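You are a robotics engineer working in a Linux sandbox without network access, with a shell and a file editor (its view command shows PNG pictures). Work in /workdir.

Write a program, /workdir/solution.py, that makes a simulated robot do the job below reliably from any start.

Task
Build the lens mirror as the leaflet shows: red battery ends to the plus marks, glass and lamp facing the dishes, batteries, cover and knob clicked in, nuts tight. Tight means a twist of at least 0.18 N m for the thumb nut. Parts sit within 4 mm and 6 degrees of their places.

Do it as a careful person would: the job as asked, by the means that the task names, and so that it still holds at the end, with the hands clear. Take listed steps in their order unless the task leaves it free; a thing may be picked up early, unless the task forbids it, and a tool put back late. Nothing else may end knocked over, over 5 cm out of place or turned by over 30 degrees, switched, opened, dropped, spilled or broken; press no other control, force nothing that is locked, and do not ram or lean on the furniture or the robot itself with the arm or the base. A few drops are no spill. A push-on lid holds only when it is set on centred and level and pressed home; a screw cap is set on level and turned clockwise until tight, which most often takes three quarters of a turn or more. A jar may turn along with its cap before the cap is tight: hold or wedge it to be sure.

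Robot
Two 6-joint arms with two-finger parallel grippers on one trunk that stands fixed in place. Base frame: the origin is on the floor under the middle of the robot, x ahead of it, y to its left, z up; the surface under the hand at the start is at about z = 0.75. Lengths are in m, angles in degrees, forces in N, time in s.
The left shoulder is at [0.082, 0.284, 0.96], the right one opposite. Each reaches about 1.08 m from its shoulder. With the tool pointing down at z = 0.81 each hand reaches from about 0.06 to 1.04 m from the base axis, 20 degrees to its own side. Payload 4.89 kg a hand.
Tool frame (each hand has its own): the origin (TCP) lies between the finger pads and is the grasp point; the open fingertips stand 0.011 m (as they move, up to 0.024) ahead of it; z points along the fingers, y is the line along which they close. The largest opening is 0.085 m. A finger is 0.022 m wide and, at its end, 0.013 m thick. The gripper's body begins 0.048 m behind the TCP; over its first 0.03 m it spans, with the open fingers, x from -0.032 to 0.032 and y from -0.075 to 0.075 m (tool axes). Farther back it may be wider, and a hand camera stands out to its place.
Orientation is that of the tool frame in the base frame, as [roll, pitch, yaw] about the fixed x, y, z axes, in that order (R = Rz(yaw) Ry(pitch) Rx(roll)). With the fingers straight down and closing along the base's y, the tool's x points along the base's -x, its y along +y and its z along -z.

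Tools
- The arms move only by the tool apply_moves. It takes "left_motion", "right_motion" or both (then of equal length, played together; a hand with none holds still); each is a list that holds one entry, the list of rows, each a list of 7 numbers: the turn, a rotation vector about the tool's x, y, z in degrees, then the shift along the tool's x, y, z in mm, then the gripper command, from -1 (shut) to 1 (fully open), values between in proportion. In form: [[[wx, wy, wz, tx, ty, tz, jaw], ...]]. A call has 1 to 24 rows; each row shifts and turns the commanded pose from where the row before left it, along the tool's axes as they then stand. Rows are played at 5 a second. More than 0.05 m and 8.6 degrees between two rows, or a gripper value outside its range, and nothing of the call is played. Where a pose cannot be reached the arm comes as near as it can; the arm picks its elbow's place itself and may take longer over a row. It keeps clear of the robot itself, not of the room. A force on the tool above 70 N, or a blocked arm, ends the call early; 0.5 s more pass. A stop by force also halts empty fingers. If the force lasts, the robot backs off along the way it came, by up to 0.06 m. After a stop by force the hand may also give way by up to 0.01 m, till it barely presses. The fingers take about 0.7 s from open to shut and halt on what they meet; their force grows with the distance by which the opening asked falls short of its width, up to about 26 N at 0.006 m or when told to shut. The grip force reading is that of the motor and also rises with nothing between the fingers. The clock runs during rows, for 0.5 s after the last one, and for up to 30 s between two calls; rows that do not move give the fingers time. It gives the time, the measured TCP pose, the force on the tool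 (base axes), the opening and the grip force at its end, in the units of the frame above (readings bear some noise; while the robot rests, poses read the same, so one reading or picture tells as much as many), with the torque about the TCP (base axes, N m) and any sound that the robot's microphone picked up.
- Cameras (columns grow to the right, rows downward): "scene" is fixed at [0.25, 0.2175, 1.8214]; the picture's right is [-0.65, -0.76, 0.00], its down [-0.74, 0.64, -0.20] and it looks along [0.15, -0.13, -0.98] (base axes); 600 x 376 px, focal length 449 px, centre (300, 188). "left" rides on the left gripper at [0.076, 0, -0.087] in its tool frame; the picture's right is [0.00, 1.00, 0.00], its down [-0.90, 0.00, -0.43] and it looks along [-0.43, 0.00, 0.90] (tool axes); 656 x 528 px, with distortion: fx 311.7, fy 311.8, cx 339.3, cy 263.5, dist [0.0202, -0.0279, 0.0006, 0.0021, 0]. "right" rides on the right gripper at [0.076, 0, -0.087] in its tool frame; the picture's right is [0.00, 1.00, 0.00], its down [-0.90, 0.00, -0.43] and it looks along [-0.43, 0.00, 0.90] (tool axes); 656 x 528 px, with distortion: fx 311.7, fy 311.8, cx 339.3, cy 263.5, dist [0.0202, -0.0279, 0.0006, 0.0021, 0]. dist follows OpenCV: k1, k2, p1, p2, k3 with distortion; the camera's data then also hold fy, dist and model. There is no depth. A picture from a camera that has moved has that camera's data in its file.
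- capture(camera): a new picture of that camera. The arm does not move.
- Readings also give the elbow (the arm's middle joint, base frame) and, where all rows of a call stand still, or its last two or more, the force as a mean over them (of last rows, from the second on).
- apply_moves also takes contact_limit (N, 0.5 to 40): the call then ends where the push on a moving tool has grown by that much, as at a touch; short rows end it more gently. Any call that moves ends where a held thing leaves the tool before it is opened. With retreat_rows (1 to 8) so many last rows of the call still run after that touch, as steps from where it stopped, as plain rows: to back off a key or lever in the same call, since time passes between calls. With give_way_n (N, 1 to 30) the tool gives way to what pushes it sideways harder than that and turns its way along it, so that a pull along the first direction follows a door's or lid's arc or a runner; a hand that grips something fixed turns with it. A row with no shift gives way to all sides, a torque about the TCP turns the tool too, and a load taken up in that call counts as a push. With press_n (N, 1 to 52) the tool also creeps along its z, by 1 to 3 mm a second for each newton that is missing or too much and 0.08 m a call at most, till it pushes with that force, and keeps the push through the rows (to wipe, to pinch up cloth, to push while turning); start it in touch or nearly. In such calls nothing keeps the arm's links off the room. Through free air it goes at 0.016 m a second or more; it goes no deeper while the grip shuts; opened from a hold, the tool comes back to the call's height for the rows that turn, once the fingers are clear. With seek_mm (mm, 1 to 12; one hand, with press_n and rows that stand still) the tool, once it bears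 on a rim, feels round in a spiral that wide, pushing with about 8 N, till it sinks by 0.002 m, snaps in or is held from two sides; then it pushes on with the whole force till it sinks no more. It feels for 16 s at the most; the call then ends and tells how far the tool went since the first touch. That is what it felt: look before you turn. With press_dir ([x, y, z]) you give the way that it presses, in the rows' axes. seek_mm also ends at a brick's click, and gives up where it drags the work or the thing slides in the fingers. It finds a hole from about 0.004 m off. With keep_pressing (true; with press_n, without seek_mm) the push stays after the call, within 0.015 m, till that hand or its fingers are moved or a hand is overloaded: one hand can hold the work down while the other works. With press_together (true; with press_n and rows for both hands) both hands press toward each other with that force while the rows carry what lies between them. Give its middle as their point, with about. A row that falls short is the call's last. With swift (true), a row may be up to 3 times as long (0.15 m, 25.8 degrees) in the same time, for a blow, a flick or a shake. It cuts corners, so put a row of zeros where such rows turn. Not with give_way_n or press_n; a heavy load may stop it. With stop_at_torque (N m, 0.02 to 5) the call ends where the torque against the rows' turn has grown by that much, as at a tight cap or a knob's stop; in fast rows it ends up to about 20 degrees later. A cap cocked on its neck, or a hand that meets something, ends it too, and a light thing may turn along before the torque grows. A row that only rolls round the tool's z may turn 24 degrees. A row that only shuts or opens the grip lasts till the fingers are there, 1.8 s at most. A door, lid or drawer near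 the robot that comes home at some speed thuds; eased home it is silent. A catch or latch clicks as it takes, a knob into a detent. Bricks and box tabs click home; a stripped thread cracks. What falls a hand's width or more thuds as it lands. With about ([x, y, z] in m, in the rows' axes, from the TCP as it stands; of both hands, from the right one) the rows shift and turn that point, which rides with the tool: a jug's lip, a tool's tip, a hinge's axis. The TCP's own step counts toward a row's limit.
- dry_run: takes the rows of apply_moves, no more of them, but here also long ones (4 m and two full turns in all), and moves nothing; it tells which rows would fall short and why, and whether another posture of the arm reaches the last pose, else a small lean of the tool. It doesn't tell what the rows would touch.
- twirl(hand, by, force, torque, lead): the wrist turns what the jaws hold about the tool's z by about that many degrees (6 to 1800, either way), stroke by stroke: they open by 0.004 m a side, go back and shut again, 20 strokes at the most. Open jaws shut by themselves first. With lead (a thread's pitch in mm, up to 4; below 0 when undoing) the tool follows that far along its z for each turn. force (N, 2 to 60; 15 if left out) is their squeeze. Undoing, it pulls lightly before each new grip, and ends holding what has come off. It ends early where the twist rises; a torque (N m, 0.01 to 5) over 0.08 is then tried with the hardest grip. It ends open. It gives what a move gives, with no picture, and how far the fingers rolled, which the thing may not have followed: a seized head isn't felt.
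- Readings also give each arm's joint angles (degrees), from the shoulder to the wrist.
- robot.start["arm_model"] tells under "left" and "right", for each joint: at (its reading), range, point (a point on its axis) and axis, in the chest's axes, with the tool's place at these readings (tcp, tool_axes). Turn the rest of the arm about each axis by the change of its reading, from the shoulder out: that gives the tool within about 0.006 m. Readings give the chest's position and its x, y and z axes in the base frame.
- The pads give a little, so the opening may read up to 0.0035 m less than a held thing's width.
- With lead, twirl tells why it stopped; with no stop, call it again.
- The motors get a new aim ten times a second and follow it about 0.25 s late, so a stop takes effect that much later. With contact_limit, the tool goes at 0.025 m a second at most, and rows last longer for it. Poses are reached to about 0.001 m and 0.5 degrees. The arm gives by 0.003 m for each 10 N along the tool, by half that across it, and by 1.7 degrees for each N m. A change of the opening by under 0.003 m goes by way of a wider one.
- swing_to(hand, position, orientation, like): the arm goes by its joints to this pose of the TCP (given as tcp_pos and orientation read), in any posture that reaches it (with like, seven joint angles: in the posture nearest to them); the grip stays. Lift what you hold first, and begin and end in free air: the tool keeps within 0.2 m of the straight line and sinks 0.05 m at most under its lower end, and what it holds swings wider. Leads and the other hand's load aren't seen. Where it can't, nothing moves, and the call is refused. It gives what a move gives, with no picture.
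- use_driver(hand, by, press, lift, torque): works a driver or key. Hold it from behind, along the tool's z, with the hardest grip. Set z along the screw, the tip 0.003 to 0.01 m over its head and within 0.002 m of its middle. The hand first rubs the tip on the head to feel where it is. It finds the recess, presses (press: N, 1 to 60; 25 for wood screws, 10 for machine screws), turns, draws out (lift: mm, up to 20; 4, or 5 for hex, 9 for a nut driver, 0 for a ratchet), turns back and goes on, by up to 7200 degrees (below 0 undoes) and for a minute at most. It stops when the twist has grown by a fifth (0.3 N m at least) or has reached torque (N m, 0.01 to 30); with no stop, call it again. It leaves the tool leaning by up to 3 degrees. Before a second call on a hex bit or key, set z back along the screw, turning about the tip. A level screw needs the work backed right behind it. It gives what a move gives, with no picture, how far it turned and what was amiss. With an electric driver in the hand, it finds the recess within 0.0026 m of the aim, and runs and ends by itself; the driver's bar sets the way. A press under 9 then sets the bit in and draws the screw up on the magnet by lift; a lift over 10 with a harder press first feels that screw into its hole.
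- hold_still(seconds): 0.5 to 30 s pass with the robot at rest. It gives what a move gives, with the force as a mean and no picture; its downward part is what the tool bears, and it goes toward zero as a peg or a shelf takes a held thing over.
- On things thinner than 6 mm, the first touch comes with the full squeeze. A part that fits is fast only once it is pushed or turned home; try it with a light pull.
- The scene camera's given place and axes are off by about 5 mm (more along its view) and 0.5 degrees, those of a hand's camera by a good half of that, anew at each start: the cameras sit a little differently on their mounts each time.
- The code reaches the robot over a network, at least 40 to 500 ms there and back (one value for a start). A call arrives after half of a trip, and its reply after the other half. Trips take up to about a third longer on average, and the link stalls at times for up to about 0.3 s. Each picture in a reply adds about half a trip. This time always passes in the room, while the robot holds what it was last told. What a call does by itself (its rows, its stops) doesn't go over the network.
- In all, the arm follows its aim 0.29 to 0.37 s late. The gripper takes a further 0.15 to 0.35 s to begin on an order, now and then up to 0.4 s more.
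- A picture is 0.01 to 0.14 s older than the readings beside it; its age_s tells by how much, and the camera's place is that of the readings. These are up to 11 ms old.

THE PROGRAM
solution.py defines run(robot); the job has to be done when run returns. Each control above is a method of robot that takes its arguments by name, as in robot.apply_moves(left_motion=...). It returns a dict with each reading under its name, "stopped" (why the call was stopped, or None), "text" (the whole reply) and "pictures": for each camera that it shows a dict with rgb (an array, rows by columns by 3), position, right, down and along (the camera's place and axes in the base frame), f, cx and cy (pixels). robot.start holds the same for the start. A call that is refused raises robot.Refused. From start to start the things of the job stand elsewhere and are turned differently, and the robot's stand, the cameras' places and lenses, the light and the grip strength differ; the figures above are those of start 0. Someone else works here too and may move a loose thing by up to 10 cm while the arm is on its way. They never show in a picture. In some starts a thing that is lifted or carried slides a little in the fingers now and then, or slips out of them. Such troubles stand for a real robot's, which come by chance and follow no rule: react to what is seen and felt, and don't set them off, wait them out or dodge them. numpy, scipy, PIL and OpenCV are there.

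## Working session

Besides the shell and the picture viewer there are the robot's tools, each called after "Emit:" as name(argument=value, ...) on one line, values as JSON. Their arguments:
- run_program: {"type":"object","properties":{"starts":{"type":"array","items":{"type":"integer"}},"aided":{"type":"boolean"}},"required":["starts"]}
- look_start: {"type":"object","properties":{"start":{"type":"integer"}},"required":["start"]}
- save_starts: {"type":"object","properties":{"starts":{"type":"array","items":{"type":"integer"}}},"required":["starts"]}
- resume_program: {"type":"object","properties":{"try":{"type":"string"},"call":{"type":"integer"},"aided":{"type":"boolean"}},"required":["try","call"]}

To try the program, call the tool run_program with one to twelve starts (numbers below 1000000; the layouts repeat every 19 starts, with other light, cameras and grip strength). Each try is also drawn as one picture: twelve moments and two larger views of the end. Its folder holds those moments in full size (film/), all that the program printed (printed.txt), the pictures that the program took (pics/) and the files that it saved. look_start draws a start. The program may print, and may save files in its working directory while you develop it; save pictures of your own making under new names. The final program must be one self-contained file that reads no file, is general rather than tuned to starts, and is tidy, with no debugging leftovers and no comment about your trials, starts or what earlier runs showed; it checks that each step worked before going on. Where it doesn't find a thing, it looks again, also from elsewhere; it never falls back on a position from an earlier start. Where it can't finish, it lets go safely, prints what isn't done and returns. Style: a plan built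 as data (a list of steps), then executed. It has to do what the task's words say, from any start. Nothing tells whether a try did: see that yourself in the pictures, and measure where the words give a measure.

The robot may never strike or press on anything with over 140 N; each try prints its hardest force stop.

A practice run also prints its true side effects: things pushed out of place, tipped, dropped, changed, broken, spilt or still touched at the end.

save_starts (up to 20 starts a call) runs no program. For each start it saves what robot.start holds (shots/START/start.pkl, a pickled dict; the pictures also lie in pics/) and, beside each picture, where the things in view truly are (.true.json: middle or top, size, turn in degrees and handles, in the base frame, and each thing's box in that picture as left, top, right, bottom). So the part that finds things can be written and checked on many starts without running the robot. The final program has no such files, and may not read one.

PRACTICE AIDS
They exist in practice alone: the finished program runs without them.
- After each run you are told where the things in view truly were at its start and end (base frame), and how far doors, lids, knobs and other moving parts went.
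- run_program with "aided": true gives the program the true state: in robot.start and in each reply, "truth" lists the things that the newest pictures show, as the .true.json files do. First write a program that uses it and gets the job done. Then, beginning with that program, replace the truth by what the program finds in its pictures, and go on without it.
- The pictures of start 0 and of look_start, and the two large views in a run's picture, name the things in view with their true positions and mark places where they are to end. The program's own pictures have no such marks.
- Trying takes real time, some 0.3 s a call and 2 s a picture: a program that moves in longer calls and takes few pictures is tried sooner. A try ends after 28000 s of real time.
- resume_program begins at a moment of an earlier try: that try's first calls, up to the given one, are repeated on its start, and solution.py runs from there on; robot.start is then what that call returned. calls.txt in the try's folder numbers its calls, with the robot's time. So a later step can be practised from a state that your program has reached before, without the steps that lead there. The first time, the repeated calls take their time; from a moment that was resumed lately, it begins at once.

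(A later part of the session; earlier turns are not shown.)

```bash
cd /workdir; sed -n 1,330p src/g_build.py
```

```text
# ---------------------------------------------------------------------------------------------------------------
# Getting about, and looking
# ---------------------------------------------------------------------------------------------------------------

KIT = {POST: 2, MIRROR: 1, BAR: 1, BLUE_DISH: 1, GREEN_DISH: 1, BATTERY: 3, KNOB: 1, NUT: 2, COVER: 1}
FOOT_HEIGHT = 0.75 - TABLE_TOP

# Where the left camera stands (mm) and how its hand is turned (yaw, pitch); the right one mirrors it.
# The first looks are in the base frame, the others in the foot's.
FIRST_LOOKS = [((400, 280, 1230), 0, 12), ((520, 120, 1250), 0, 20), ((380, 100, 1250), 0, 0)]
SURVEY_LOOKS = [((-100, 360, 317), 0, 0), ((170, 360, 317), 0, 25), ((170, 130, 317), 0, 25), ((-100, 130, 317), 0, 0)]
CALIBRATION_LOOKS = [((-120, -44, 215), 20, -5), ((-25, 95, 260), -75, 5), ((75, 65, 260), -140, 5),
                     ((55, -32, 250), -30, 40)]
SEARCH_SPOTS = [np.array([x, y, 0.0]) * MM for y in (0, 170, 340, -170, -340) for x in (180, 30, -120)]


class Scout:
    """Moves the hands through free air, and keeps track of what stands on the bench."""

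    def __init__(self, robot):
        self.arms = [Arm(robot, side) for side in ('left', 'right')]
        self.bench = Bench()
        self.grasp = None

    def travel(self, arm, goal, beyond=None, rest=4):
        """Takes a hand to a goal by a clear way, if there is one from which it could go on to a pose beyond.

        Returns whether it did.
        """
        for other in self.arms:
            if other is not arm and distance(other.pose, other.home) > 0.02:
                self.park(other)
        onward = [goal] if beyond is None else eased(goal, raised(beyond, -8 * MM))
        with contextlib.suppress(OutOfReach):
            for poses in itertools.islice(self.bench.routes(arm, goal, self.grasp), 0, 6, 2):
                if arm.can_follow(poses + onward):
                    arm.glide(poses, rest)
                    return True
        return False

    def park(self, arm):
        for _ in range(4):
            with contextlib.suppress(OutOfReach):
                for poses in self.bench.routes(arm, arm.home):
                    if arm.can_follow(poses + [arm.home]):
                        return arm.glide(poses)
            arm.rise(30 * MM)
        raise Trouble(f'the {arm.side} hand has no clear way back')

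    def look_from(self, arm, tools):
        """A list with the picture from the first of some poses that the arm can get to, or with none."""
        for tool in itertools.islice(tools, 12):
            if self.travel(arm, tool, rest=0 if arm.opening < WIDEST else 4):
                arm.set_opening(WIDEST)
                return [arm.capture()]
        return []

    def look_round(self, arm, looks, frame=np.eye(4)):
        """Pictures from those of some camera places that the arm can get to, or near to."""
        views, obstacles = [], self.bench.obstacles()

        def roomy(tool):
            return np.isfinite(self.bench.burden(arm, tool, WIDEST, obstacles))

        for (x, y, z), yaw, pitch in looks:
            camera = turn('z', arm.outward * yaw) @ turn('y', pitch) @ POINTING_DOWN @ arm.mount
            tool = frame @ at(np.array([x, arm.outward * y, z]) * MM, camera) @ inverse(arm.mount)
            tools = (shift(ahead, 0, height) @ tool for ahead in (0.0, 0.05) for height in (0.0, 0.04, 0.08))
            views += self.look_from(arm, filter(roomy, tools))
        return views

    def look_at(self, arms, points, but=(), count=2):
        """Pictures of some points from different sides, by the first of some arms that has room to take them."""
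        others = [solid for part in self.bench.parts if part not in but for solid in part.solids()]
        views = []
        for arm in arms:
            for _ in range(count - len(views)):
                views += self.look_from(arm, self.bench.viewpoints(arm, points, others + self.bench.leaflet, views))
        return views

    def look_about(self, spot):
        """Pictures of the ground round a spot."""
        points = np.array([*spot[:2], ground(spot)]) + np.array([[-50, -50, 0], [0, 0, 10], [50, 50, 0]]) * MM
        return self.look_at(sorted(self.arms, key=lambda arm: -arm.outward * spot[1]), points, count=3)

    def get_bearings(self):
        """Finds the foot, calibrates both cameras on it, and finds the leaflet and the parts."""
        base = shift(-0.47, 0, -FOOT_HEIGHT)
        for arm in self.arms:
            arm.frame = base
            arm.go_to(raised(arm.pose, max(0.0, 1.12 - arm.reading[2, 3])))
        views = {arm: [] for arm in self.arms}
        for look in FIRST_LOOKS:
            for arm in self.arms[::-1]:
                views[arm] += self.look_round(arm, [look], base)
            foot = find_foot(sum(views.values(), []))
            if foot is not None:
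                break
        else:
            raise Trouble('the foot is not to be seen')
        self.bench.parts = [Part(kind, rack) for kind in KIT for rack in kind.racks]
        for arm in self.arms:
            arm.frame = inverse(foot) @ base
        overview = []
        for arm in self.arms:
            views[arm] += self.look_round(arm, SURVEY_LOOKS)
            overview += views[arm]
            views[arm] += self.look_round(arm, CALIBRATION_LOOKS)
            arm.align()
            arm.frame, arm.camera_error = calibrate(arm.frame, views[arm], self.bench.blockers())
            for view in views[arm]:
                view.place(arm.frame, arm.camera_error)
        self.bench.parts, self.bench.leaflet = [], [find_leaflet(overview) or LEAFLET_AT_NEAREST]
        self.take_stock(sum(views.values(), []))

    def refit(self, part, views, doubt, reaches=(6, 3, 2, 1.5), pivot=None, drop=0):
        """Fits a part anew, beginning from its pose or some mm under it."""
        if part.kind is MIRROR and len(views) == 1:
            # A hand over the mirror sees it edge on, and so does not see how it is turned about its own axis.
            doubt = (*doubt[:3], 0, *doubt[4:])
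        blockers = self.bench.blockers(part) + FOOT_SOLIDS
        return fit(part.kind, raised(part.pose, -drop * MM), views, blockers, doubt, reaches, pivot)

    def take_stock(self, views):
        """Strikes out the loose parts that some pictures show to be gone, and searches them for missing ones."""
        bench = self.bench
        for part in [part for part in bench.parts if not part.built]:
            found = self.refit(part, views, (2, 2, 1, 2, 2, 2), (4, 2.5, 1.5))
            if np.count_nonzero(found.seen > 30) > 1 and found.share < 0.25:
                bench.lose(part)
        for kind in (*KIT, FALLEN_POST):
            missing = KIT[counts_as(kind)] - sum(counts_as(part.kind) is counts_as(kind) for part in bench.parts)
            if missing and views:
                for found in find_parts(kind, views, bench.blockers(), missing, bench.places(kind)):
                    bench.parts.append(Part(kind, found.pose))
                    bench.astray.pop(counts_as(kind), None)

    def searches(self, kind):
        """Sets of new pictures in which a part may show: where one last was, from high up, and spot by spot."""
        if kind in self.bench.astray:
            yield self.look_about(self.bench.astray[kind].middle())
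        yield [view for arm in self.arms for view in self.look_round(arm, SURVEY_LOOKS)]
        yield from map(self.look_about, SEARCH_SPOTS)

    def locate(self, kind):
        """The loose parts of a kind. They are looked for if one has gone astray, or if none is known."""
        if kind in self.bench.astray or not self.bench.loose(kind):
            for views in self.searches(kind):
                self.take_stock(views)
                if kind not in self.bench.astray and self.bench.loose(kind):
                    break
        self.bench.astray.pop(kind, None)
        if not self.bench.loose(kind):
            raise Missing(f'no {kind.name} is to be seen')
        return self.bench.loose(kind)

    def look_closely(self, arm, parts, count):
        points = np.vstack([carry(part.pose, part.kind.skin[::9]) for part in parts])
        views = self.look_at(sorted(self.arms, key=lambda other: other is not arm), points, parts, count)
        if not views:
            raise Trouble('the hands have no room to look')
        return views

    def inspect(self, arm, parts):
        """Looks at parts from two sides and fits them anew. Returns those that are not to be made out."""
        views, unclear = self.look_closely(arm, parts, 2), []
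        for part in parts:
            doubt = (0.3, 0.3, 2, 2, 2, 2) if part.kind is POST else (2, 2, 2, 2, 2, 2)
            found = likeliest([self.refit(part, views, doubt, drop=drop) for drop in (0, 6, -6)], 0.1)
            if found.share > 0.4:
                part.pose = found.pose
            else:
                unclear.append(part)
        return unclear


# ---------------------------------------------------------------------------------------------------------------
# Taking, carrying and putting down
# ---------------------------------------------------------------------------------------------------------------

class Handler(Scout):
    """Handles one part at a time: that of `grasp`."""

    def approach(self, parts, seats):
        """Brings a hand over one of some parts. Returns the grasp, and whether it can put it into one of the seats."""
        for aims in (seats, ()):
            tried = []
            for grasp in self.bench.grasps(self.arms, parts, aims):
                arm, goal = grasp.arm, grasp.part.pose @ grasp.hold
                if not any(side == arm.side and distance(goal, other) < 0.03 and apart(goal, other) < 10
                           for side, other in tried):
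                    tried.append((arm.side, goal))
                    arm.set_opening(grasp.opening)
                    if self.travel(arm, grasp.part.pose @ raised(grasp.hold, APPROACH), goal):
                        return grasp, bool(aims)
        self.bench.lose(parts[0])
        raise Trouble(f'the fingers have no room at the {parts[0].kind.name}')

    def pick_up(self, grasp):
        """With the hand over a part: sees that it still lies there, grips it and lifts it."""
        arm, part = grasp.arm, grasp.part
        found = self.refit(part, [arm.capture()], (2, 2, 1, 3, 3, 3))
        if found.share < 0.45 or distance(found.pose, part.pose) > 4 * MM:
            self.bench.lose(part)
            raise Trouble(f'the {part.kind.name} is no longer where it was')
        part.pose = found.pose
        goal = part.pose @ grasp.hold
        try:
            arm.settle(part.pose @ raised(grasp.hold, APPROACH - 5 * MM))
            if arm.feel(goal, 6, 4 * MM) and distance(arm.pose, goal) > 3 * MM:
                raise Trouble(f'the fingers met something on their way to the {part.kind.name}')
            arm.settle(goal)
            miss = (inverse(goal) @ arm.pose)[:3, 3]
            grasp.hold = grasp.hold @ shift(miss[0], 0, miss[2])
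            arm.set_opening(0.0)
            if not grasp.firm() or arm.rise(30 * MM) or not grasp.firm():
                raise Trouble(f'the {part.kind.name} did not come up with the fingers')
        except Trouble:
            self.bench.failures.append((arm.side, goal))
            self.bench.lose(part)
            arm.set_opening(grasp.opening)
            arm.rise(APPROACH)
            raise
        self.grasp = grasp

    def fetch(self, kind, seats):
        """Takes a part so that it can go into one of some seats; where that cannot be, it is first laid elsewhere.

        A post that has fallen over is stood up first, and a part that has fallen on the foot is taken before others.
        """
        for _ in range(5):
            parts = self.locate(kind)
            fallen = [part for part in parts if part.kind is FALLEN_POST]
            on_foot = [part for part in parts if (ground(part.kind.corners(part.pose)) > BOARD_TOP).any()]
            aims = self.bench.free_spots(fallen[0], STOOD_UP) if fallen else seats
            grasp, suits = self.approach(fallen[:1] or on_foot or parts, aims)
            self.pick_up(grasp)
            if not suits:
                self.lay_aside()
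            elif fallen:
                self.stand_up()
            else:
                return
        raise Trouble(f'the {kind.name} cannot be held as it has to be')

    def check_held(self):
        if not self.grasp.firm():
            raise Trouble(f'the {self.grasp.part.kind.name} slipped from the fingers')

    def measure_hold(self):
        """Takes a picture to see how the part sits in the fingers, and where the foot is."""
        self.check_held()
        arm, part = self.grasp.arm, self.grasp.part
        view = arm.capture()
        part.pose = view.tool @ inverse(self.grasp.hold)
        pads = at(carry(view.tool, (tip_reach(arm.gap) - 8 * MM) * UP), part.pose)
        order = [1, 0, 2, 4, 3, 5] if self.grasp.grip.along_x else range(6)
        still = self.refit(part, [view], np.take((1.5, 0.3, 0.5, 0.4, 1.5, 0.7), order), (4, 2.5, 1.5), pads)
        overlap = (part.kind.corners(part.pose)[:, 2].max() - pads[2, 3]) / MM + 8
        slid = [self.refit(part, [view], np.take((8, 0.3, 6, 0.4, 12, 0.7), order), (12, 8, 5, 3, 2, 1.5), pads, drop)
                for drop in np.arange(0, min(overlap - 4, 37), 6)]
        found = likeliest([still] + slid, 0.25)
        if found.share < 0.35:
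            raise Trouble(f'the {part.kind.name} is not to be made out in the fingers')
        part.pose = found.pose
        self.grasp.hold = inverse(part.pose) @ view.tool
        foot = fit(FOOT, np.eye(4), [view], self.bench.blockers(), (0.7, 0.7, 0.1, 0, 0, 0.3), (4, 2.5, 1.5))
        if foot.share > 0.7 and foot.matched.sum() > 80:
            arm.frame = inverse(foot.pose) @ arm.frame

    def carry_over(self, seats, height, release):
        """Carries the held part to a height over the best of some seats. Returns that seat."""
        grasp = self.grasp
        for seat in itertools.islice(self.bench.good_seats(grasp, seats, release), 12):
            if self.travel(grasp.arm, raised(seat, height) @ grasp.hold, raised(seat, release) @ grasp.hold):
                self.measure_hold()
                return seat
        raise Trouble(f'the {grasp.part.kind.name} sits awkwardly in the fingers')

    def line_up(self, seat, height):
        """Holds the part exactly at a height over a seat, as it is seen to sit in the fingers."""
        grasp = self.grasp
        for _ in range(4):
            aimed = grasp.hold
            grasp.arm.settle(raised(seat, height) @ aimed)
            self.measure_hold()
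            if distance(inverse(aimed), inverse(grasp.hold)) < 1 * MM:
                return grasp.arm.settle(raised(seat, height) @ grasp.hold)
        raise Trouble(f'the {grasp.part.kind.name} does not keep still in the fingers')

    def hold_over(self, seats, height, release=0.0):
        """Carries the held part to a height over the best of some seats, lined up with it. Returns that seat."""
        seat = self.carry_over(seats, height + 15 * MM, release)
        if next(self.bench.good_seats(self.grasp, [seat], release), None) is None:
            seat = self.carry_over(seats, height + 15 * MM, release)
        self.line_up(seat, height)
        return seat

    def height_over(self, seat):
        return (self.grasp.arm.pose @ inverse(self.grasp.hold) - seat)[2, 3]

    def let_go(self, spare=0.0):
        """Opens the fingers, with some room to spare, and draws them clear of the part. Returns the part."""
        grasp, self.grasp = self.grasp, None
        grasp.part.pose = grasp.arm.pose @ inverse(grasp.hold)
        grasp.arm.set_opening(grasp.let_go + spare)
        top = grasp.part.kind.corners(grasp.part.pose)[:, 2].max()
        grasp.arm.rise(max(top + 40 * MM - grasp.arm.pose[2, 3], 20 * MM))
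        return grasp.part

    def put_down(self, stance=np.eye(4)):
        """Sets the held part down where there is room round it, or back into a rack. Returns the part."""
        arm, part = self.grasp.arm, self.grasp.part
        depth = (28 if part.kind.racks else 10) * MM
        spot = self.hold_over(self.bench.free_spots(part, stance), depth)
        arm.lower(depth + 3 * MM, 3, 2 * MM)
        if part.kind.racks and self.height_over(spot) > 5 * MM:
            arm.press(8, seek_mm=4)
        return self.let_go(10 * MM)

    def lay_aside(self):
        arm = self.grasp.arm
        for part in self.inspect(arm, [self.put_down()]):
            self.bench.lose(part)

    def stand_up(self):
        """Stands a fallen post on its end. The fingers tell which of its sides they hold, pictures where its groove is."""
        arm = self.grasp.arm
        roll = turn('z', 90 if arm.gap > 18.9 * MM else 0)
        part = self.put_down(STOOD_UP)
```

```bash
cd /workdir; sed -n 331,645p src/g_build.py
```

```text
        part.kind, part.pose = POST, part.pose @ inverse(STOOD_UP) @ roll
        views = self.look_closely(arm, [part], 3)
        self.bench.lose(part)
        self.take_stock(views)

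    def recover(self):
        """After trouble: puts down a part that is still held, or notes one that has fallen."""
        if self.grasp and self.grasp.firm():
            try:
                self.lay_aside()
            except Trouble as trouble:
                print(f'  {trouble}')
        if self.grasp and self.grasp.firm():
            self.grasp.arm.lower(0.25, 3, 3 * MM)
            self.bench.lose(self.let_go())
        if self.grasp:
            grasp, self.grasp = self.grasp, None
            grasp.part.pose = grasp.arm.pose @ inverse(grasp.hold)
            self.bench.lose(grasp.part)
            grasp.arm.set_opening(grasp.let_go)
            grasp.arm.rise(30 * MM)


# ---------------------------------------------------------------------------------------------------------------
# Building
# ---------------------------------------------------------------------------------------------------------------

STUD_TIP = np.array([0, 4, 187]) * MM
NUT_PITCH, NUT_TORQUE, LEAST_NUT_TORQUE, LAST_STROKE = 1.0 * MM, 0.3, 0.22, 60
TRIES = 7


@dataclass(eq=False)
class Step:
    """A step of the leaflet: a part of a kind goes into its seat, in the foot's frame.

    put: the way in which the held part is put there.
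    entry: how high over the seat (mm) the part first meets what guides it.
    push: the force (N) that presses it home; none for a part that only has to be let down.
    clicks: whether it clicks in.
    slack: how high over the seat (mm) it may come to rest in the fingers and still count as in.
    release: how high over the seat (mm) the fingers let go of it.
    on_posts: whether its seat goes with the tops of the posts.
    fasten: what is done to it once the fingers have let go.
    """
    name: str
    kind: Kind
    seat: np.ndarray
    put: Callable
    entry: float
    push: float = 0.0
    clicks: bool = False
    slack: float = 2.0
    release: float = 0.0
    on_posts: bool = False
    fasten: Callable = None

    def met_by(self, part, lift=0.0, leeway=1.0):
        """Whether a part is as near to this seat, or to a height (mm) over it, as the job asks, times a leeway."""
        kind = self.kind
        axes = [2] if kind.twins is SPINS else [0] if kind.rolls else [0, 2]
        angle = min(max(angle_between(part.pose[:3, axis], (self.seat @ twin)[:3, axis]) for axis in axes)
                    for twin in kind.twins)
        miss = np.linalg.norm(part.middle() - Part(kind, raised(self.seat, lift * MM)).middle())
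        return part.kind is kind and miss < 4 * MM * leeway and angle < 6 * leeway

    def begun_by(self, part):
        """Whether a part that nobody has put there lies in this seat, and at most has to be made fast."""
        return self.met_by(part, 3, 1.5) if self.fasten else self.met_by(part) and not self.clicks


class Builder(Handler):
    """Carries out the steps of a plan. `placed` holds the part that has been put in for each of them so far."""

    def __init__(self, robot, plan):
        super().__init__(robot)
        self.plan, self.placed, self.done = plan, {}, []
        self.worker = self.arms[0]

    def posts(self):
        return [part for part in self.placed.values() if part.kind is POST]

    def seats(self, step, height=0.0):
        """The poses in which a part is right for a step, or a height (mm) over them."""
        seat = step.seat
        if step.on_posts:
            studs = sorted((carry(post.pose, STUD_TIP) for post in self.posts()), key=lambda stud: stud[1])
            middle = studs[int(seat[1, 3] > 0)] if step.kind is NUT else np.mean(studs, 0)
            across = studs[1] - studs[0]
            seat = at((*middle[:2], seat[2, 3]), turned(np.arctan2(-across[0], across[1]) * UP) @ seat)
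        return [raised(seat, height * MM) @ twin for twin in step.kind.twins]

    # -- Putting the held part in ------------------------------------------------------------------------------

    def lay_on(self, step):
        """For a battery: it is laid on its clips."""
        hover = (step.entry + 3) * MM
        self.hold_over(self.seats(step), hover, step.release * MM)
        self.worker.lower(hover - 4 * MM, 3, 2 * MM)
        self.check_held()

    def push_in(self, step):
        """Lowers the part into its seat and presses it home; where it bears on a rim, it feels for the way in."""
        arm, hover = self.worker, (step.entry + 3) * MM
        seat = self.hold_over(self.seats(step, step.release), hover)

        def home():
            return self.height_over(seat) < step.slack * MM and (not step.clicks or 'snap' in arm.sounds)

        for _ in range(3):
            arm.sounds = ''
            if not arm.lower(9 * MM, 2.5, 1 * MM) and hover > 7 * MM:
                arm.lower(self.height_over(seat) + 2 * MM, 4, 2 * MM)
            self.check_held()
            if step.push or self.height_over(seat) < hover - 9 * MM:
                arm.press(step.push or 5)
            if step.push and not home():
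                arm.press(step.push, seek_mm=3)
            self.check_held()
            if home():
                return
            arm.rise(hover + 2 * MM - self.height_over(seat))
            self.line_up(seat, hover)
        raise Trouble(f'the {step.kind.name} does not go in')

    def stand_in(self, step):
        """For a part that has play in its seat: it is set straight once it is in."""
        self.push_in(step)
        upright = step.seat @ self.grasp.hold
        self.worker.go_to(at((*upright[:2, 3], self.worker.pose[2, 3]), upright), rest=2)

    # -- Making it fast ----------------------------------------------------------------------------------------

    def reach_over(self, tools, opening):
        """Brings the working hand, or else the other, over the roomiest of some poses. Returns that pose."""
        obstacles = self.bench.obstacles()
        for arm in sorted(self.arms, key=lambda arm: arm is not self.worker):
            options = (([self.bench.burden(arm, raised(tool, 25 * MM), opening, obstacles)], tool) for tool in tools)
            for tool in cheapest_first(options):
                arm.set_opening(opening)
                if self.travel(arm, raised(tool, 25 * MM), tool):
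                    self.worker = arm
                    return tool
        raise Trouble('the fingers have no room')

    def press_in(self, step, part):
        """Presses a battery into its clips with the shut fingers."""
        part.pose = raised(step.seat, 5 * MM)
        top = raised(step.seat, 7 * MM + tip_reach(0.0))
        tool = self.reach_over([top @ turn('z', yaw) @ POINTING_DOWN for yaw in (90, -90)], 0.0)
        arm = self.worker
        arm.sounds = ''
        arm.settle(raised(tool, 18 * MM))
        arm.lower(20 * MM, 6, 2 * MM)
        arm.press(step.push)
        if 'snap' not in arm.sounds:
            arm.press(2 * step.push)
        height = (arm.pose - tool)[2, 3]
        arm.rise(30 * MM)
        if 'snap' not in arm.sounds and height > 1.5 * MM:
            self.take_back(step)
            raise Trouble('the battery did not click in')
        part.pose = step.seat

    def centre_on(self, nut, back=0):
        """Sets the open fingers round a nut, turned back by an angle, where a picture shows it: the posts have play."""
        arm, grip = self.worker, NUT.grips[0]
        found = self.refit(nut, [arm.capture()], (4, 4, 0.3, 1, 1, 0), (10, 6, 3, 2, 1.5))
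        if found.share > 0.4:
            nut.pose = at(found.pose[:3, 3], np.eye(4))
        middle = raised(nut.pose, grip.tips * MM + tip_reach(grip.width * MM))
        tool = middle @ turn('z', heading(arm.pose @ POINTING_DOWN) + back) @ POINTING_DOWN
        arm.go_to(at((*tool[:2, 3], arm.pose[2, 3]), tool))
        if distance(arm.pose, tool) > 5 * MM and arm.feel(tool, 6, 3 * MM) and distance(arm.pose, tool) > 3 * MM:
            arm.rise(30 * MM)
            raise Trouble('the fingers met something on their way to the nut')
        arm.settle(tool)

    def screw_down(self, step, nut):
        """Turns a nut down its stud, and then on with the hardest grip until it is felt to be tight."""
        nut.pose = at(nut.pose[:3, 3], np.eye(4))
        top, opening = raised(nut.pose, tip_reach(NUT.grips[0].width * MM)), (NUT.grips[0].width + 12) * MM
        self.reach_over([top @ spin @ POINTING_DOWN for spin in SPINS], opening)
        arm, twist = self.worker, 0.0
        for _ in range(12):
            self.centre_on(nut)
            rolled, stopped = arm.twirl(720, NUT_PITCH, NUT_TORQUE)
            nut.pose = raised(nut.pose, -min(NUT_PITCH * rolled / 360, (nut.pose - step.seat)[2, 3]))
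            if stopped:
                arm.set_opening(opening)
                cramped = arm.joints_for(arm.pose @ turn('z', LAST_STROKE), arm.joints) is None
                self.centre_on(nut, LAST_STROKE * cramped)
                arm.set_opening(0.0)
                twist = arm.wring(LAST_STROKE, NUT_TORQUE)
                arm.set_opening(opening)
                break
        arm.rise(30 * MM)
        if twist < LEAST_NUT_TORQUE:
            raise Trouble('the nut does not get tight')

    # -- Following the plan ------------------------------------------------------------------------------------

    def take_back(self, step):
        """Counts the part of a step as loose again, and as lying nobody knows quite where."""
        self.bench.lose(self.placed.pop(step))

    def check(self, step):
        """Looks whether the part of a step sits right, and how the posts stand by now."""
        part = self.placed[step]
        posts = [post for post in self.posts() if post is not part]
        if part in self.inspect(self.worker, [part] + posts):
            self.take_back(step)
            raise Trouble(f'the {part.kind.name} is not to be seen in its seat')
        if not step.met_by(part):
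            if not (step.clicks or step.kind is NUT):
                self.placed.pop(step).built = False
            raise Trouble(f'the {part.kind.name} does not sit right')

    def find_for(self, kind):
        """Finds the loose parts of a kind. One that has slipped into an empty seat counts as put there."""
        steps = [step for step in self.plan if step.kind is kind and step not in self.placed]
        self.bench.seats = {kind: [self.seats(step, 3 if step.fasten else 0)[0] for step in steps]}
        for part, step in itertools.product(self.locate(kind), steps):
            if step.begun_by(part):
                self.placed[step], part.built = part, True

    def carry_out(self, step):
        """One attempt at a step; a part that is in its seat already stays there."""
        if step not in self.placed:
            self.find_for(step.kind)
        if step not in self.placed:
            self.fetch(step.kind, self.seats(step, step.release))
            self.worker = self.grasp.arm
            step.put(self, step)
            self.placed[step] = self.grasp.part
            self.grasp.part.built = True
            self.let_go()
        if step.fasten:
            step.fasten(self, step, self.placed[step])
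        self.check(step)

    def follow_plan(self):
        """Carries out the steps in their order, as far as it can."""
        for step in self.plan:
            for _ in range(TRIES):
                try:
                    self.carry_out(step)
                    break
                except Trouble as trouble:
                    print(f'  {step.name}: {trouble}')
                    self.recover()
                    if isinstance(trouble, Missing):
                        return
            else:
                return
            self.done.append(step)
            print(f'done: {step.name}')

    def review(self):
        """Looks over the whole mirror once more. A step whose part is seen out of place no longer counts as done."""
        steps = [step for step in self.done if step.kind is not BATTERY]
        unclear = self.inspect(self.worker, [self.placed[step] for step in steps]) if steps else []
        for step in steps:
            if self.placed[step] not in unclear and not step.met_by(self.placed[step]):
                self.done.remove(step)

    def stand_back(self):
        """Puts down whatever is still held, and takes both hands out of the way."""
        for action in (self.recover, *(functools.partial(self.park, arm) for arm in self.arms)):
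            try:
                action()
            except Trouble as trouble:
                print(trouble)


def battery_step(name, y):
    return Step(name, BATTERY, place(35, y, -12.5), Builder.lay_on, 20, push=12, release=18.5, fasten=Builder.press_in)


def nut_step(name, y):
    return Step(name, NUT, place(-4, y, 163.2), Builder.push_in, 5, push=5, release=6, on_posts=True,
                fasten=Builder.screw_down)


PLAN = [
    battery_step('middle battery', 0),
    battery_step('left battery', 22),
    battery_step('right battery', -22),
    Step('battery cover', COVER, place(35, 0, -2), Builder.push_in, 2.5, push=14, clicks=True, slack=5),
    Step('dimmer knob', KNOB, place(-42, 0, 8.3), Builder.push_in, 9.5, push=14, clicks=True, slack=5),
    Step('blue dish', BLUE_DISH, place(-42, 48, 2.2), Builder.push_in, 6, push=6),
    Step('green dish', GREEN_DISH, place(-42, -48, 2.2), Builder.push_in, 6, push=6),
    Step('right post', POST, place(-4, -72, -20, 180), Builder.stand_in, 20, push=8),
    Step('left post', POST, place(-4, 72, -20), Builder.stand_in, 20, push=8),
    Step('mirror', MIRROR, place(-4, 0, 75.3), Builder.stand_in, 78, slack=8, on_posts=True),
    Step('lamp bar', BAR, place(-4, 0, 149.2), Builder.stand_in, 25, on_posts=True),
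    nut_step('right nut', -76),
    nut_step('left nut', 76),
]


def run(robot):
    builder = Builder(robot, PLAN)
    try:
        builder.get_bearings()
        builder.follow_plan()
        builder.review()
    except Trouble as trouble:
        print(trouble)
    builder.stand_back()
    left = [step.name for step in PLAN if step not in builder.done]
    print(f'not done: {", ".join(left)}' if left else 'the lens mirror is built')
```

```bash
cd /workdir/dev; cat t_slides.py; echo ------; cat trace.py; echo ------; cat drop.py; echo -----; cat drop_bat.py; echo ----; cat tight.py; echo ----; cat state.py; echo ---; cat t_stock.py; ls ../runs | tail -30
```

```text
import sys,glob,re,numpy as np
for f in sorted(sum([glob.glob(f'/workdir/runs/{r}_start*/trace.txt') for r in sys.argv[1:]],[])):
    out=[]; hold=None; n=0
    for l in open(f):
        if ' GRASP' in l: hold=np.array(eval(re.search(r'hold (\[.*?\]) ',l)[1])); ang=np.array(eval(re.search(r'hold \[.*?\] (\[.*?\])',l)[1]))
        if 'LIFTED' in l: n+=1; kind=l.split('LIFTED ')[1].strip()
        if ' HOLD' in l:
            h=np.array(eval(re.search(r'HOLD (\[.*?\]) ',l)[1])); a=np.array(eval(re.search(r'HOLD \[.*?\] (\[.*?\])',l)[1]))
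            da=np.abs((a-ang+180)%360-180).max()
            if np.linalg.norm(h-hold)>2.2 or da>3: out.append(f'{n}:{kind} slid {np.round(h-hold,0).astype(int).tolist()} {da:.0f}deg')
            hold,ang=h,a
        if 'TROUBLE' in l and ('left the tool' in l or 'slipped' in l or 'come up' in l): out.append(f'{n}:{kind} DROP')
    if out: print(f.split('/')[3],n,out)
------


# ===== development trace (not part of the final program) =====
import pickle as _pk, time as _time, traceback as _tb
_LOG = open('trace.txt', 'w'); _N = {'pic': 0, 'call': 0, 'clock': 0, 'step': 'start'}; _B = {}
_NAMES = {'battery': 'battery', 'cover': 'battery cover', 'knob': 'dimmer knob', 'blue dish': 'lens dish', 'green dish': 'lens dish',
          'post': 'grooved post', 'mirror': 'round mirror', 'lamp bar': 'lamp bar', 'nut': 'thumb nut'}
def _log(*a):
    print(f"[{_N['call']} {_N['clock']:.0f}]", *a, file=_LOG); _LOG.flush()
def _show(p):
    return f"{np.round(p[:3,3]*1e3,1).tolist()} {np.round(Rotation.from_matrix(p[:3,:3]).as_euler('xyz',degrees=True),1).tolist()}".replace(', ', ',')
def _true(part):
    T = _N.get('truth') or []; f = _N.get('foot')
    c = part.kind.corners(); m = carry(part.pose, (c.min(0) + c.max(0)) / 2)
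    T = [t for t in T if t['name'] == _NAMES[part.kind.name]]
    if not T or f is None: return ''
    t = min(T, key=lambda t: np.linalg.norm(np.array(t['centre']) - f - m))
    return f"est-true {np.round((m - np.array(t['centre']) + f) * 1e3, 1).tolist()} tilt {t['tilt']} yaw {t['yaw']}"
class _Proxy:
    def __init__(s, r): s.r = r; s.start = r.start; s.Refused = r.Refused
    def __getattr__(s, name):
        def call(**kw):
            _N['call'] += 1
            r = getattr(s.r, name)(**kw)
            if r.get('truth'):
                _N['truth'] = r['truth']
                for t in r['truth']:
                    if t['name'] == 'mirror foot' and 'foot' not in _N: _N['foot'] = np.array(t['centre']) + [0.0004, 0.0004, 0.0085]
            if name == 'capture':
                _N['pic'] += 1; _N['reply'] = r; return r
            if name == 'dry_run':
                if 'fall short' in r['text']: _log('   DRY', r['text'][:160])
                return r
            _N['clock'] = r.get('clock', 0)
            side = kw.get('hand') or [k for k in kw if k.endswith('_motion')][0][:-7]
            keep = [l.replace("the force on the tool changed by as much as was asked; the commanded pose now lies on the row's line, as far along as the tool got", 'TOUCH')[:170]
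                    for l in r['text'].split('\n') if not l.startswith(('left_', 'right_', 'chest', 'clock')) and 'joints allow' not in l]
            opts = {k: v for k, v in kw.items() if not k.endswith('_motion') and k != 'press_dir'}
            arm = [a for a in _B['b'].arms if a.side == side][0]
            z = carry(arm.frame, np.array(r[side + '_tcp_pos']) + arm.offset)
            _log('   .', side[0], name[:5], len(kw.get(side + '_motion', [[]])[0]), opts or '', np.round(z * 1e3, 1).tolist(), r[side + '_orientation'], 'f', r[side + '_ft_force'], 'tz', r[side + '_ft_torque'][2], *(['top', round(_N.pop('top'))] if 'top' in _N else []), 'gap', r[side + '_finger_gap'], keep or '')
            if name == 'twirl' and 'keys' not in _N: _N['keys'] = 1; _log({k: v for k, v in r.items() if not k.startswith(('left_', 'right_', 'chest', 'text', 'truth'))})
            return r
        return call
def _wrap(cls, name, after=None, before=None):
    f = getattr(cls, name)
    def g(self, *a, **k):
        if before: before(self, *a, **k)
        t = _time.process_time(); r = f(self, *a, **k)
        if after: after(self, r, _time.process_time() - t, *a, **k)
        return r
    setattr(cls, name, g)
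def _captured(arm, view, dt):
    b = _B['b']; n = f"v{_N['pic']:03d}"; view.name = n
    g = b.grasp
    _pk.dump(dict(picture={k: v for k, v in _N['reply']['pictures'][arm.side].items() if k != 'rgb'}, side=arm.side, gap=arm.gap, mount=arm.mount, frame=arm.frame, error=arm.camera_error, step=_N['step'],
                  truth=_N['reply'].get('truth'), foot=_N.get('foot'), parts=[(p.kind.name + '!' * (p.kind is FALLEN_POST), p.pose, p.built) for p in b.bench.parts], leaflets=[(l.corners, l.faces) for l in b.bench.leaflet],
                  held=g and (b.bench.parts.index(g.part), g.hold)), open(n + '.pkl', 'wb'))
    cv2.imwrite(n + '.png', view.pixels[:, :, ::-1]); _log('   pic', n, arm.side, 'drift', round(distance(view.tool, arm.pose) * 1e3, 2))
_wrap(Arm, 'capture', _captured)
_wrap(Builder, '__init__', before=lambda b, r, p: _B.update(b=b))
_wrap(Builder, 'carry_out', before=lambda b, s: (_N.update(step=s.name), _log('STEP', s.name)))
_wrap(Builder, 'get_bearings', lambda b, r, dt: [_log('CAL', a.side, _show(inverse(a.frame)), _show(a.camera_error)) for a in b.arms] + [_log('LEAF', [(np.round(l.low, 3).tolist(), np.round(l.high, 3).tolist()) for l in b.bench.leaflet])])
_wrap(Builder, 'take_stock', lambda b, r, dt, v: [_log('STOCK', round(dt), len(b.bench.parts))] + [_log('    ', p.kind.name + '!' * (p.kind is FALLEN_POST), _show(p.pose), _true(p)) for p in b.bench.parts if not p.built])
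_wrap(Builder, 'approach', lambda b, r, dt, k, s: _log(' GRASP', r[0].arm.side, r[1], 'part', _show(r[0].part.pose), 'hold', _show(r[0].hold), r[0].opening, round(dt, 1)))
_wrap(Builder, 'refit', lambda b, r, dt, p, v, d, *a, **k: (len(a) > 2 or k) and r.share < 0.6 and (k.get('drop') or a[2:3] not in ((), (0,))) or _log('  FIT', p.kind.name, [x.name for x in v], d[0], r.seen.tolist(), r.matched.tolist(), round(r.share, 2), _show(r.pose), 'moved', _show(at((r.pose - p.pose)[:3, 3], r.pose @ inverse(p.pose))), _true(Part(p.kind, r.pose))))
_wrap(Builder, 'measure_hold', lambda b, r, dt: _log('  HOLD', _show(b.grasp.hold), 'frame', _show(inverse(b.grasp.arm.frame))))
_wrap(Arm, 'wring', lambda a, r, dt, *x: _log(' WRUNG', round(r, 3)))
_wrap(Builder, 'find_for', lambda b, r, dt, k: _log(' placed', [s.name for s in b.placed if s.kind is k]))
_wrap(Builder, 'review', before=lambda b: _log('STEP review'))
_wrap(Builder, 'pick_up', lambda b, r, dt, g: _log(' LIFTED', g.part.kind.name))
_wrap(Builder, 'height_over', lambda b, r, dt, s: _log('  height', round(r * 1e3, 2)))
_wrap(Builder, 'recover', before=lambda b: 'NoneType: None' in _tb.format_exc() or _log('TROUBLE', _tb.format_exc().strip().split('\n')[-1]))
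def _glide(arm, poses, *a, **k):
    g = _B['b'].grasp
    if g and len(poses) > 6: _N['top'] = max(g.part.kind.corners(p @ inverse(g.hold))[:, 2].min() for p in poses) * 1e3
_wrap(Arm, 'glide', before=_glide)
_run = run
def run(robot):
    try: _run(_Proxy(robot))
    except BaseException:
        _log(_tb.format_exc()); raise
    finally: _log('END', 'pics', _N['pic'], 'cpu', round(_time.process_time()))
------


# ===== forced drops, to practise the recovery =====
_Q = {}
def _forced(arm, poses, rest=0, _glide0=Arm.glide):
    b = _B['b']; g = b.grasp; step = _N['step']
    if 'rng' not in _Q: _Q['rng'] = np.random.default_rng(_SEED + int(abs(b.arms[0].frame[1, 3]) * 1e4))
    if not (g and len(poses) > 6 and step in _DROPS and step not in _Q): return _glide0(arm, poses, rest)
    _Q[step] = 1; way = _DROPS[step]; rng = _Q['rng']
    left = np.array([np.linalg.norm((p - poses[-1])[:2, 3]) for p in poses]) * 1e3
    d = rng.choice(way) if way[-1] > 1 else rng.uniform(*way) * left[0]
    k = int(np.argmax(left <= d + 0.01)); poses = (poses + poses[-1:] * 6)[:k + (5 if d == 0 else 2)]
    if len(poses) > 24: _glide0(arm, poses[:-20]); poses = poses[-20:]
    m = arm.motion(arm.pose, poses); rows = m[arm.side + '_motion'][0]; arm.opening = (g.grip.width + 8) * MM
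    for row in rows[-3 if d else -2:]: row[6] = 2 * arm.opening / WIDEST - 1
    _log('FORCED', step, 'at', round(d), 'of', round(left[0]))
    arm.read(arm.ask('apply_moves', **m)); arm.play([arm.pose] * 3)
    raise Trouble('forced drop')
Arm.glide = _forced
-----
_SEED = 1; _DROPS = {n + ' battery': (0, 8, 15, 25, 35, 50, 70) for n in ('middle', 'left', 'right')}
del PLAN[4:]
----
def _test(b, step, plan):
    nut = b.placed[step]; nut.pose = at(nut.pose[:3, 3], np.eye(4))
    top = raised(nut.pose, tip_reach(0.0255))
    b.reach_over([top @ s @ POINTING_DOWN for s in SPINS], 0.0375); arm = b.worker
    b.centre_on(nut); arm.set_opening(0.0); h0 = heading(arm.pose @ POINTING_DOWN)
    def truth():
        T = [t for t in _N['truth'] if t['name'] == 'thumb nut']
        t = min(T, key=lambda t: np.linalg.norm(np.array(t['centre']) - _N['foot'] - nut.pose[:3, 3])); return t['yaw']
    y0 = truth()
    for way, count in plan:
        out = []
        for k in range(count):
            arm.sounds = ''
            r = arm.read(arm.robot.r.apply_moves(**arm.motion(arm.pose, [arm.pose @ turn('z', 3 * way)] * 3))); _N['truth'] = r.get('truth') or _N['truth']
            wrap = lambda a: (a + 180) % 360 - 180
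            out.append(f"{wrap(h0 - heading(arm.pose @ POINTING_DOWN)):.0f}/{wrap(y0 - truth()):.0f}/{arm.torque[2]:.2f}{arm.sounds}")
            if abs(arm.torque[2]) > 0.75 or 'crack' in arm.sounds: break
        _log('TIGHT', step.name, way, ' '.join(out))
    arm.set_opening(0.0375); arm.rise(30 * MM)
_old_review = Builder.review
def _review(b):
    _old_review(b)
    if len(b.done) == len(PLAN):
        _test(b, PLAN[-1], [(1, 24)]); _test(b, PLAN[-2], [(-1, 12), (1, 24)])
Builder.review = _review
----
"""Restores the program's state from a traced run."""
from util import *
KINDS={k.name:k for k in KIT}; KINDS['post!']=FALLEN_POST
class R:
    Refused=KeyError
    def __init__(s,n): s.start=pickle.load(open(f'/workdir/shots/{n%19}/start.pkl','rb'))
def view(run,n):
    f=f'/workdir/runs/{run}/v{n:03d}'; d=pickle.load(open(f+'.pkl','rb'))
    v=View({**d['picture'],'rgb':cv2.imread(f+'.png')[:,:,::-1]},d['mount'],d['gap']).place(d['frame'],d['error']); v.name=f'v{n:03d}'; v.d=d
    return v
def last(run): return max(int(f[-7:-4]) for f in glob.glob(f'/workdir/runs/{run}/v*.pkl'))
def restore(run,n=None):
    n=n or last(run); b=Builder(R(int(run.split('start')[1])),PLAN)
    for i in range(1,n+1):
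        d=pickle.load(open(f'/workdir/runs/{run}/v{i:03d}.pkl','rb'))
        a=[a for a in b.arms if a.side==d['side']][0]; a.frame,a.camera_error=d['frame'],d['error']
    for a in b.arms:
        if abs(a.frame[0,3]-d['frame'][0,3])>0.003: a.frame=d['frame']
    b.bench.parts=[Part(KINDS[k],p,bl) for k,p,bl in d['parts']]; b.bench.leaflet=[Solid(*l) for l in d['leaflets']]
    return b
---
from state import *
for s in sys.argv[1:]:
    run='012_start'+s
    n=int([l for l in open(f'/workdir/runs/{run}/trace.txt').read().split('STOCK')[0].split('\n') if 'pic v' in l][-1].split('pic v')[1][:3])
    b=restore(run,n+1); old=b.bench.parts; V=[view(run,i) for i in range(1,n+1)]
    C={}
    for i in range(n+1,last(run)+1):
        d=pickle.load(open(f'/workdir/runs/{run}/v{i:03d}.pkl','rb')); C.setdefault(d['side'],(d['frame'],d['error']))
    for v in V: v.place(*C[v.d['side']])
    b.bench.parts=[]; t=time.time(); b.take_stock(V)
    print(s,len(old),len(b.bench.parts),round(time.time()-t),[(p.kind.name,round(min([distance(p.pose,o.pose) for o in old if o.kind is p.kind]+[1])*1e3,1)) for p in b.bench.parts if min([distance(p.pose,o.pose) for o in old if o.kind is p.kind]+[1])>0.0006],flush=True)
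011_start17
011_start18
011_start4
011_start5
011_start6
011_start7
011_start8
011_start9
012_start1
012_start10
012_start12
012_start13
012_start14
012_start18
012_start2
012_start3
012_start4
012_start5
012_start6
012_start9
013_start0
013_start1
013_start11
013_start15
013_start16
013_start17
013_start2
013_start5
013_start7
013_start8
```

```bash
cd /workdir/dev; python t_slides.py 011 012 013; cat util.py; cat fake.py | head -80
```

```text
import pickle,glob,os,time,sys
from lib import *
np.set_printoptions(suppress=True,linewidth=200)
MOUNT=shift(0.076, 0, -0.087) @ turn('y', -25.5) @ turn('z', 90)
def loadview(f,cal=None):
    r=pickle.load(open(f,'rb')); side=list(r['pictures'])[0]
    gap=r['last'][side+'_finger_gap'] if 'last' in r else 0.085
    v=View(r['pictures'][side],MOUNT,gap); v.side=side; v.truth=r.get('truth'); v.name=os.path.basename(f)[:-4]; v.last=r.get('last')
    if cal: v.place(*cal[side])
    return v
def draw(kind,pose,view,blockers=(),size=None,out=300,reach=1.5):
    px=view.project(kind.corners(pose)); c=(px.min(0)+px.max(0))/2; h=size or (px.max(0)-px.min(0)).max()/2*1.25+5
    k=out/(2*h); M=np.array([[k,0,out/2-k*c[0]],[0,k,out/2-k*c[1]]])
    im=cv2.warpAffine(view.pixels,M,(out,out),flags=cv2.INTER_CUBIC)[:,:,::-1].copy()
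    s,n,e=match_edges(kind,pose,view,blockers,reach); p=view.project(carry(pose,s))
    for a,b,nn in zip(p,e,n):
        ok=np.isfinite(b[0]) and abs((a-b)@nn)<0.9
        cv2.circle(im,tuple(np.round(M@np.r_[a,1]).astype(int)),1,(255,255,255) if ok else (255,0,255),-1)
    cv2.putText(im,getattr(view,'name',''),(2,12),0,0.4,(0,255,255),1)
    return im
def sheet(ims,cols,f='/workdir/tmp/a.png'):
    ims=list(ims)
    while len(ims)%cols: ims.append(ims[0]*0)
    cv2.imwrite(f,np.vstack([np.hstack(ims[i:i+cols]) for i in range(0,len(ims),cols)]))
def show(p): return f"{np.round(p[:3,3]*1e3,1)} {np.round(Rotation.from_matrix(p[:3,:3]).as_euler('xyz',degrees=True),1)}"
"""A kinematic stand-in for the robot, to check the planning offline on the true layouts."""
from util import *
import json
KN={'battery':BATTERY,'battery cover':COVER,'dimmer knob':KNOB,'lens dish':BLUE_DISH,'grooved post':POST,'round mirror':MIRROR,'lamp bar':BAR,'thumb nut':NUT}
def layout(s):
    T={}
    for f in glob.glob(f'/workdir/shots/{s}/pics/*.true.json'):
        d=json.load(open(f)); d=d if isinstance(d,list) else [v for v in d.values() if isinstance(v,list) and v and isinstance(v[0],dict)][0]
        for t in d: T[(t['name'],tuple(t['centre']))]=t
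    return list(T.values())
class R:
    Refused=KeyError
    def __init__(s,n): s.start=pickle.load(open(f'/workdir/shots/{n}/start.pkl','rb'))
def builder(n):
    T=layout(n); F=[np.array(t['centre'])+([0.0004,0.0004,0.0085] if t['name']=='mirror foot' else [0.0004-0.01,0.0004,0.0175]) for t in T if t['name'] in('mirror foot','mirror board')]; F=(F+[np.array(t['centre'])-[0.095,-0.212,0.0357] for t in T if t['name']=='round mirror'])[0]
    b=Builder(R(n),PLAN); dishes=[BLUE_DISH,GREEN_DISH]
    for a in b.arms: a.frame=shift(*-F)
    b.bench.parts=[Part(k,r) for k in KIT for r in k.racks]
    for t in T:
        if t['name']=='mirror leaflet':
            b.bench.leaflet=[box(-4,15,-240,240,-150,160,shift(*(t['centre']-F))@turn('z',t['yaw']+90)@turn('y',26)@shift(-0.03))]
        k=KN.get(t['name'])
        if k and not k.racks:
            if k is BLUE_DISH: k=dishes.pop()
            c=k.corners(); m=(c.min(0)+c.max(0))/2; p=t['centre']-F
            W=ways_to_lie(k,shift(*p)@turn('z',t['yaw']+90)); P=min(W,key=lambda w:abs(angle_between(w[:3,2],UP)-t['tilt']*(t['tilt']<40)))
            if k is BATTERY and p[2]>-0.0215: P=W[0]
            b.bench.parts.append(Part(k,at(p-P[:3,:3]@m,P)))
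    return b
def jump(arm,pose):
    arm.joints=arm.joints_for(pose); arm.reading=inverse(arm.frame)@pose
def route(b,*a):
    r=next(b.bench.routes(*a),None)
    if r is None: raise Trouble('no way')
    return r
if __name__=='__main__':
  for n in map(int,sys.argv[1:]):
    try: b=builder(n)
    except IndexError: print(n,'no foot'); continue
    out=[]; t0=time.time()
    for a in b.arms: jump(a,a.home)
    for step in PLAN:
        try:
            if not b.bench.loose(step.kind): out.append(step.name+' MISSING'); continue
            P=b.bench.loose(step.kind); g=next(b.bench.grasps(b.arms,P,b.seats(step,step.release)),None); ok=bool(g); g=g or next(b.bench.grasps(b.arms,P),None)
            if not g: raise Trouble('no room '+show(P[0].pose))
            a=g.arm; a.opening=g.opening
            lean=angle_between(-g.hold[:3,2],UP); tool=g.part.pose@g.hold
            gap=b.bench.gaps(a,tool,a.joints_for(tool),g.opening,[o for o in b.bench.obstacles(g.part) if o is not TABLE and o is not BOARD]).min(initial=0.012)
            route(b,a,g.part.pose@raised(g.hold,APPROACH)); jump(a,raised(tool,0.03))
            note=f"{a.side[0]}{'' if ok else ' STAGE'}{f' lean{lean:.0f}' if lean>1 else ''}{' narrow' if g.opening<(g.grip.width+7)*MM else ''}{f' gap{gap*1e3:.0f}' if gap<0.006 else ''}{' w%d'%g.grip.width if g.grip is not step.kind.grips[0] else ''}"
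            if ok:
                S=next(b.bench.good_seats(g,b.seats(step),step.release*MM))
                goal=raised(S,(step.entry+18+6*(step.kind is NUT))*MM)@g.hold; c=route(b,a,goal,g); jump(a,goal)
                note+=f" h{max(step.kind.corners(p@inverse(g.hold))[:,2].min() for p in c)*1e3:.0f}"
            else: b.bench.free_spots(g.part)
            g.part.pose=step.seat; g.part.built=True; b.placed[step]=g.part
            v=next(b.bench.viewpoints(a,carry(g.part.pose,g.part.kind.skin[::9]),[TABLE],[])); route(b,a,v); jump(a,v); route(b,a,a.home)
            out.append(step.kind.name[:5]+':'+note)
        except Trouble as e: out.append(f'{step.name} !!{e}'); p=b.bench.loose(step.kind)[0]; p.pose=step.seat; p.built=True; b.placed[step]=p
    print(n,round(time.time()-t0),' | '.join(out),flush=True)Traceback (most recent call last):
  File "/workdir/dev/t_slides.py", line 10, in <module>
    if np.linalg.norm(h-hold)>2.2 or da>3: out.append(f'{n}:{kind} slid {np.round(h-hold,0).astype(int).tolist()} {da:.0f}deg')
                                                             ^^^^
NameError: name 'kind' is not defined
```

```bash
cd /workdir/dev; python t_slides.py 012 013
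```

```text
012_start1 10 ['5:knob slid [3, 0, 1] 8deg']
012_start12 15 ['2:battery DROP', '4:battery slid [0, 1, 2] 4deg']
012_start18 15 ['11:mirror slid [0, 0, 12] 0deg', '12:mirror slid [0, 4, 5] 0deg', '15:nut slid [2, 0, -1] 6deg']
012_start3 9 ['1:battery DROP', '8:post DROP']
012_start4 16 ['1:battery DROP', '3:battery DROP', '14:lamp bar slid [0, 0, 4] 0deg', '15:nut slid [2, 0, 0] 4deg']
012_start6 13 ['5:knob slid [2, 0, 1] 8deg']
013_start1 7 ['3:battery DROP', '6:battery slid [0, 0, 2] 1deg']
013_start11 7 ['2:battery DROP']
013_start15 7 ['2:battery slid [0, 0, -2] 4deg']
013_start17 4 ['2:battery slid [2, 0, -3] 2deg', '4:battery DROP', '4:battery DROP']
```

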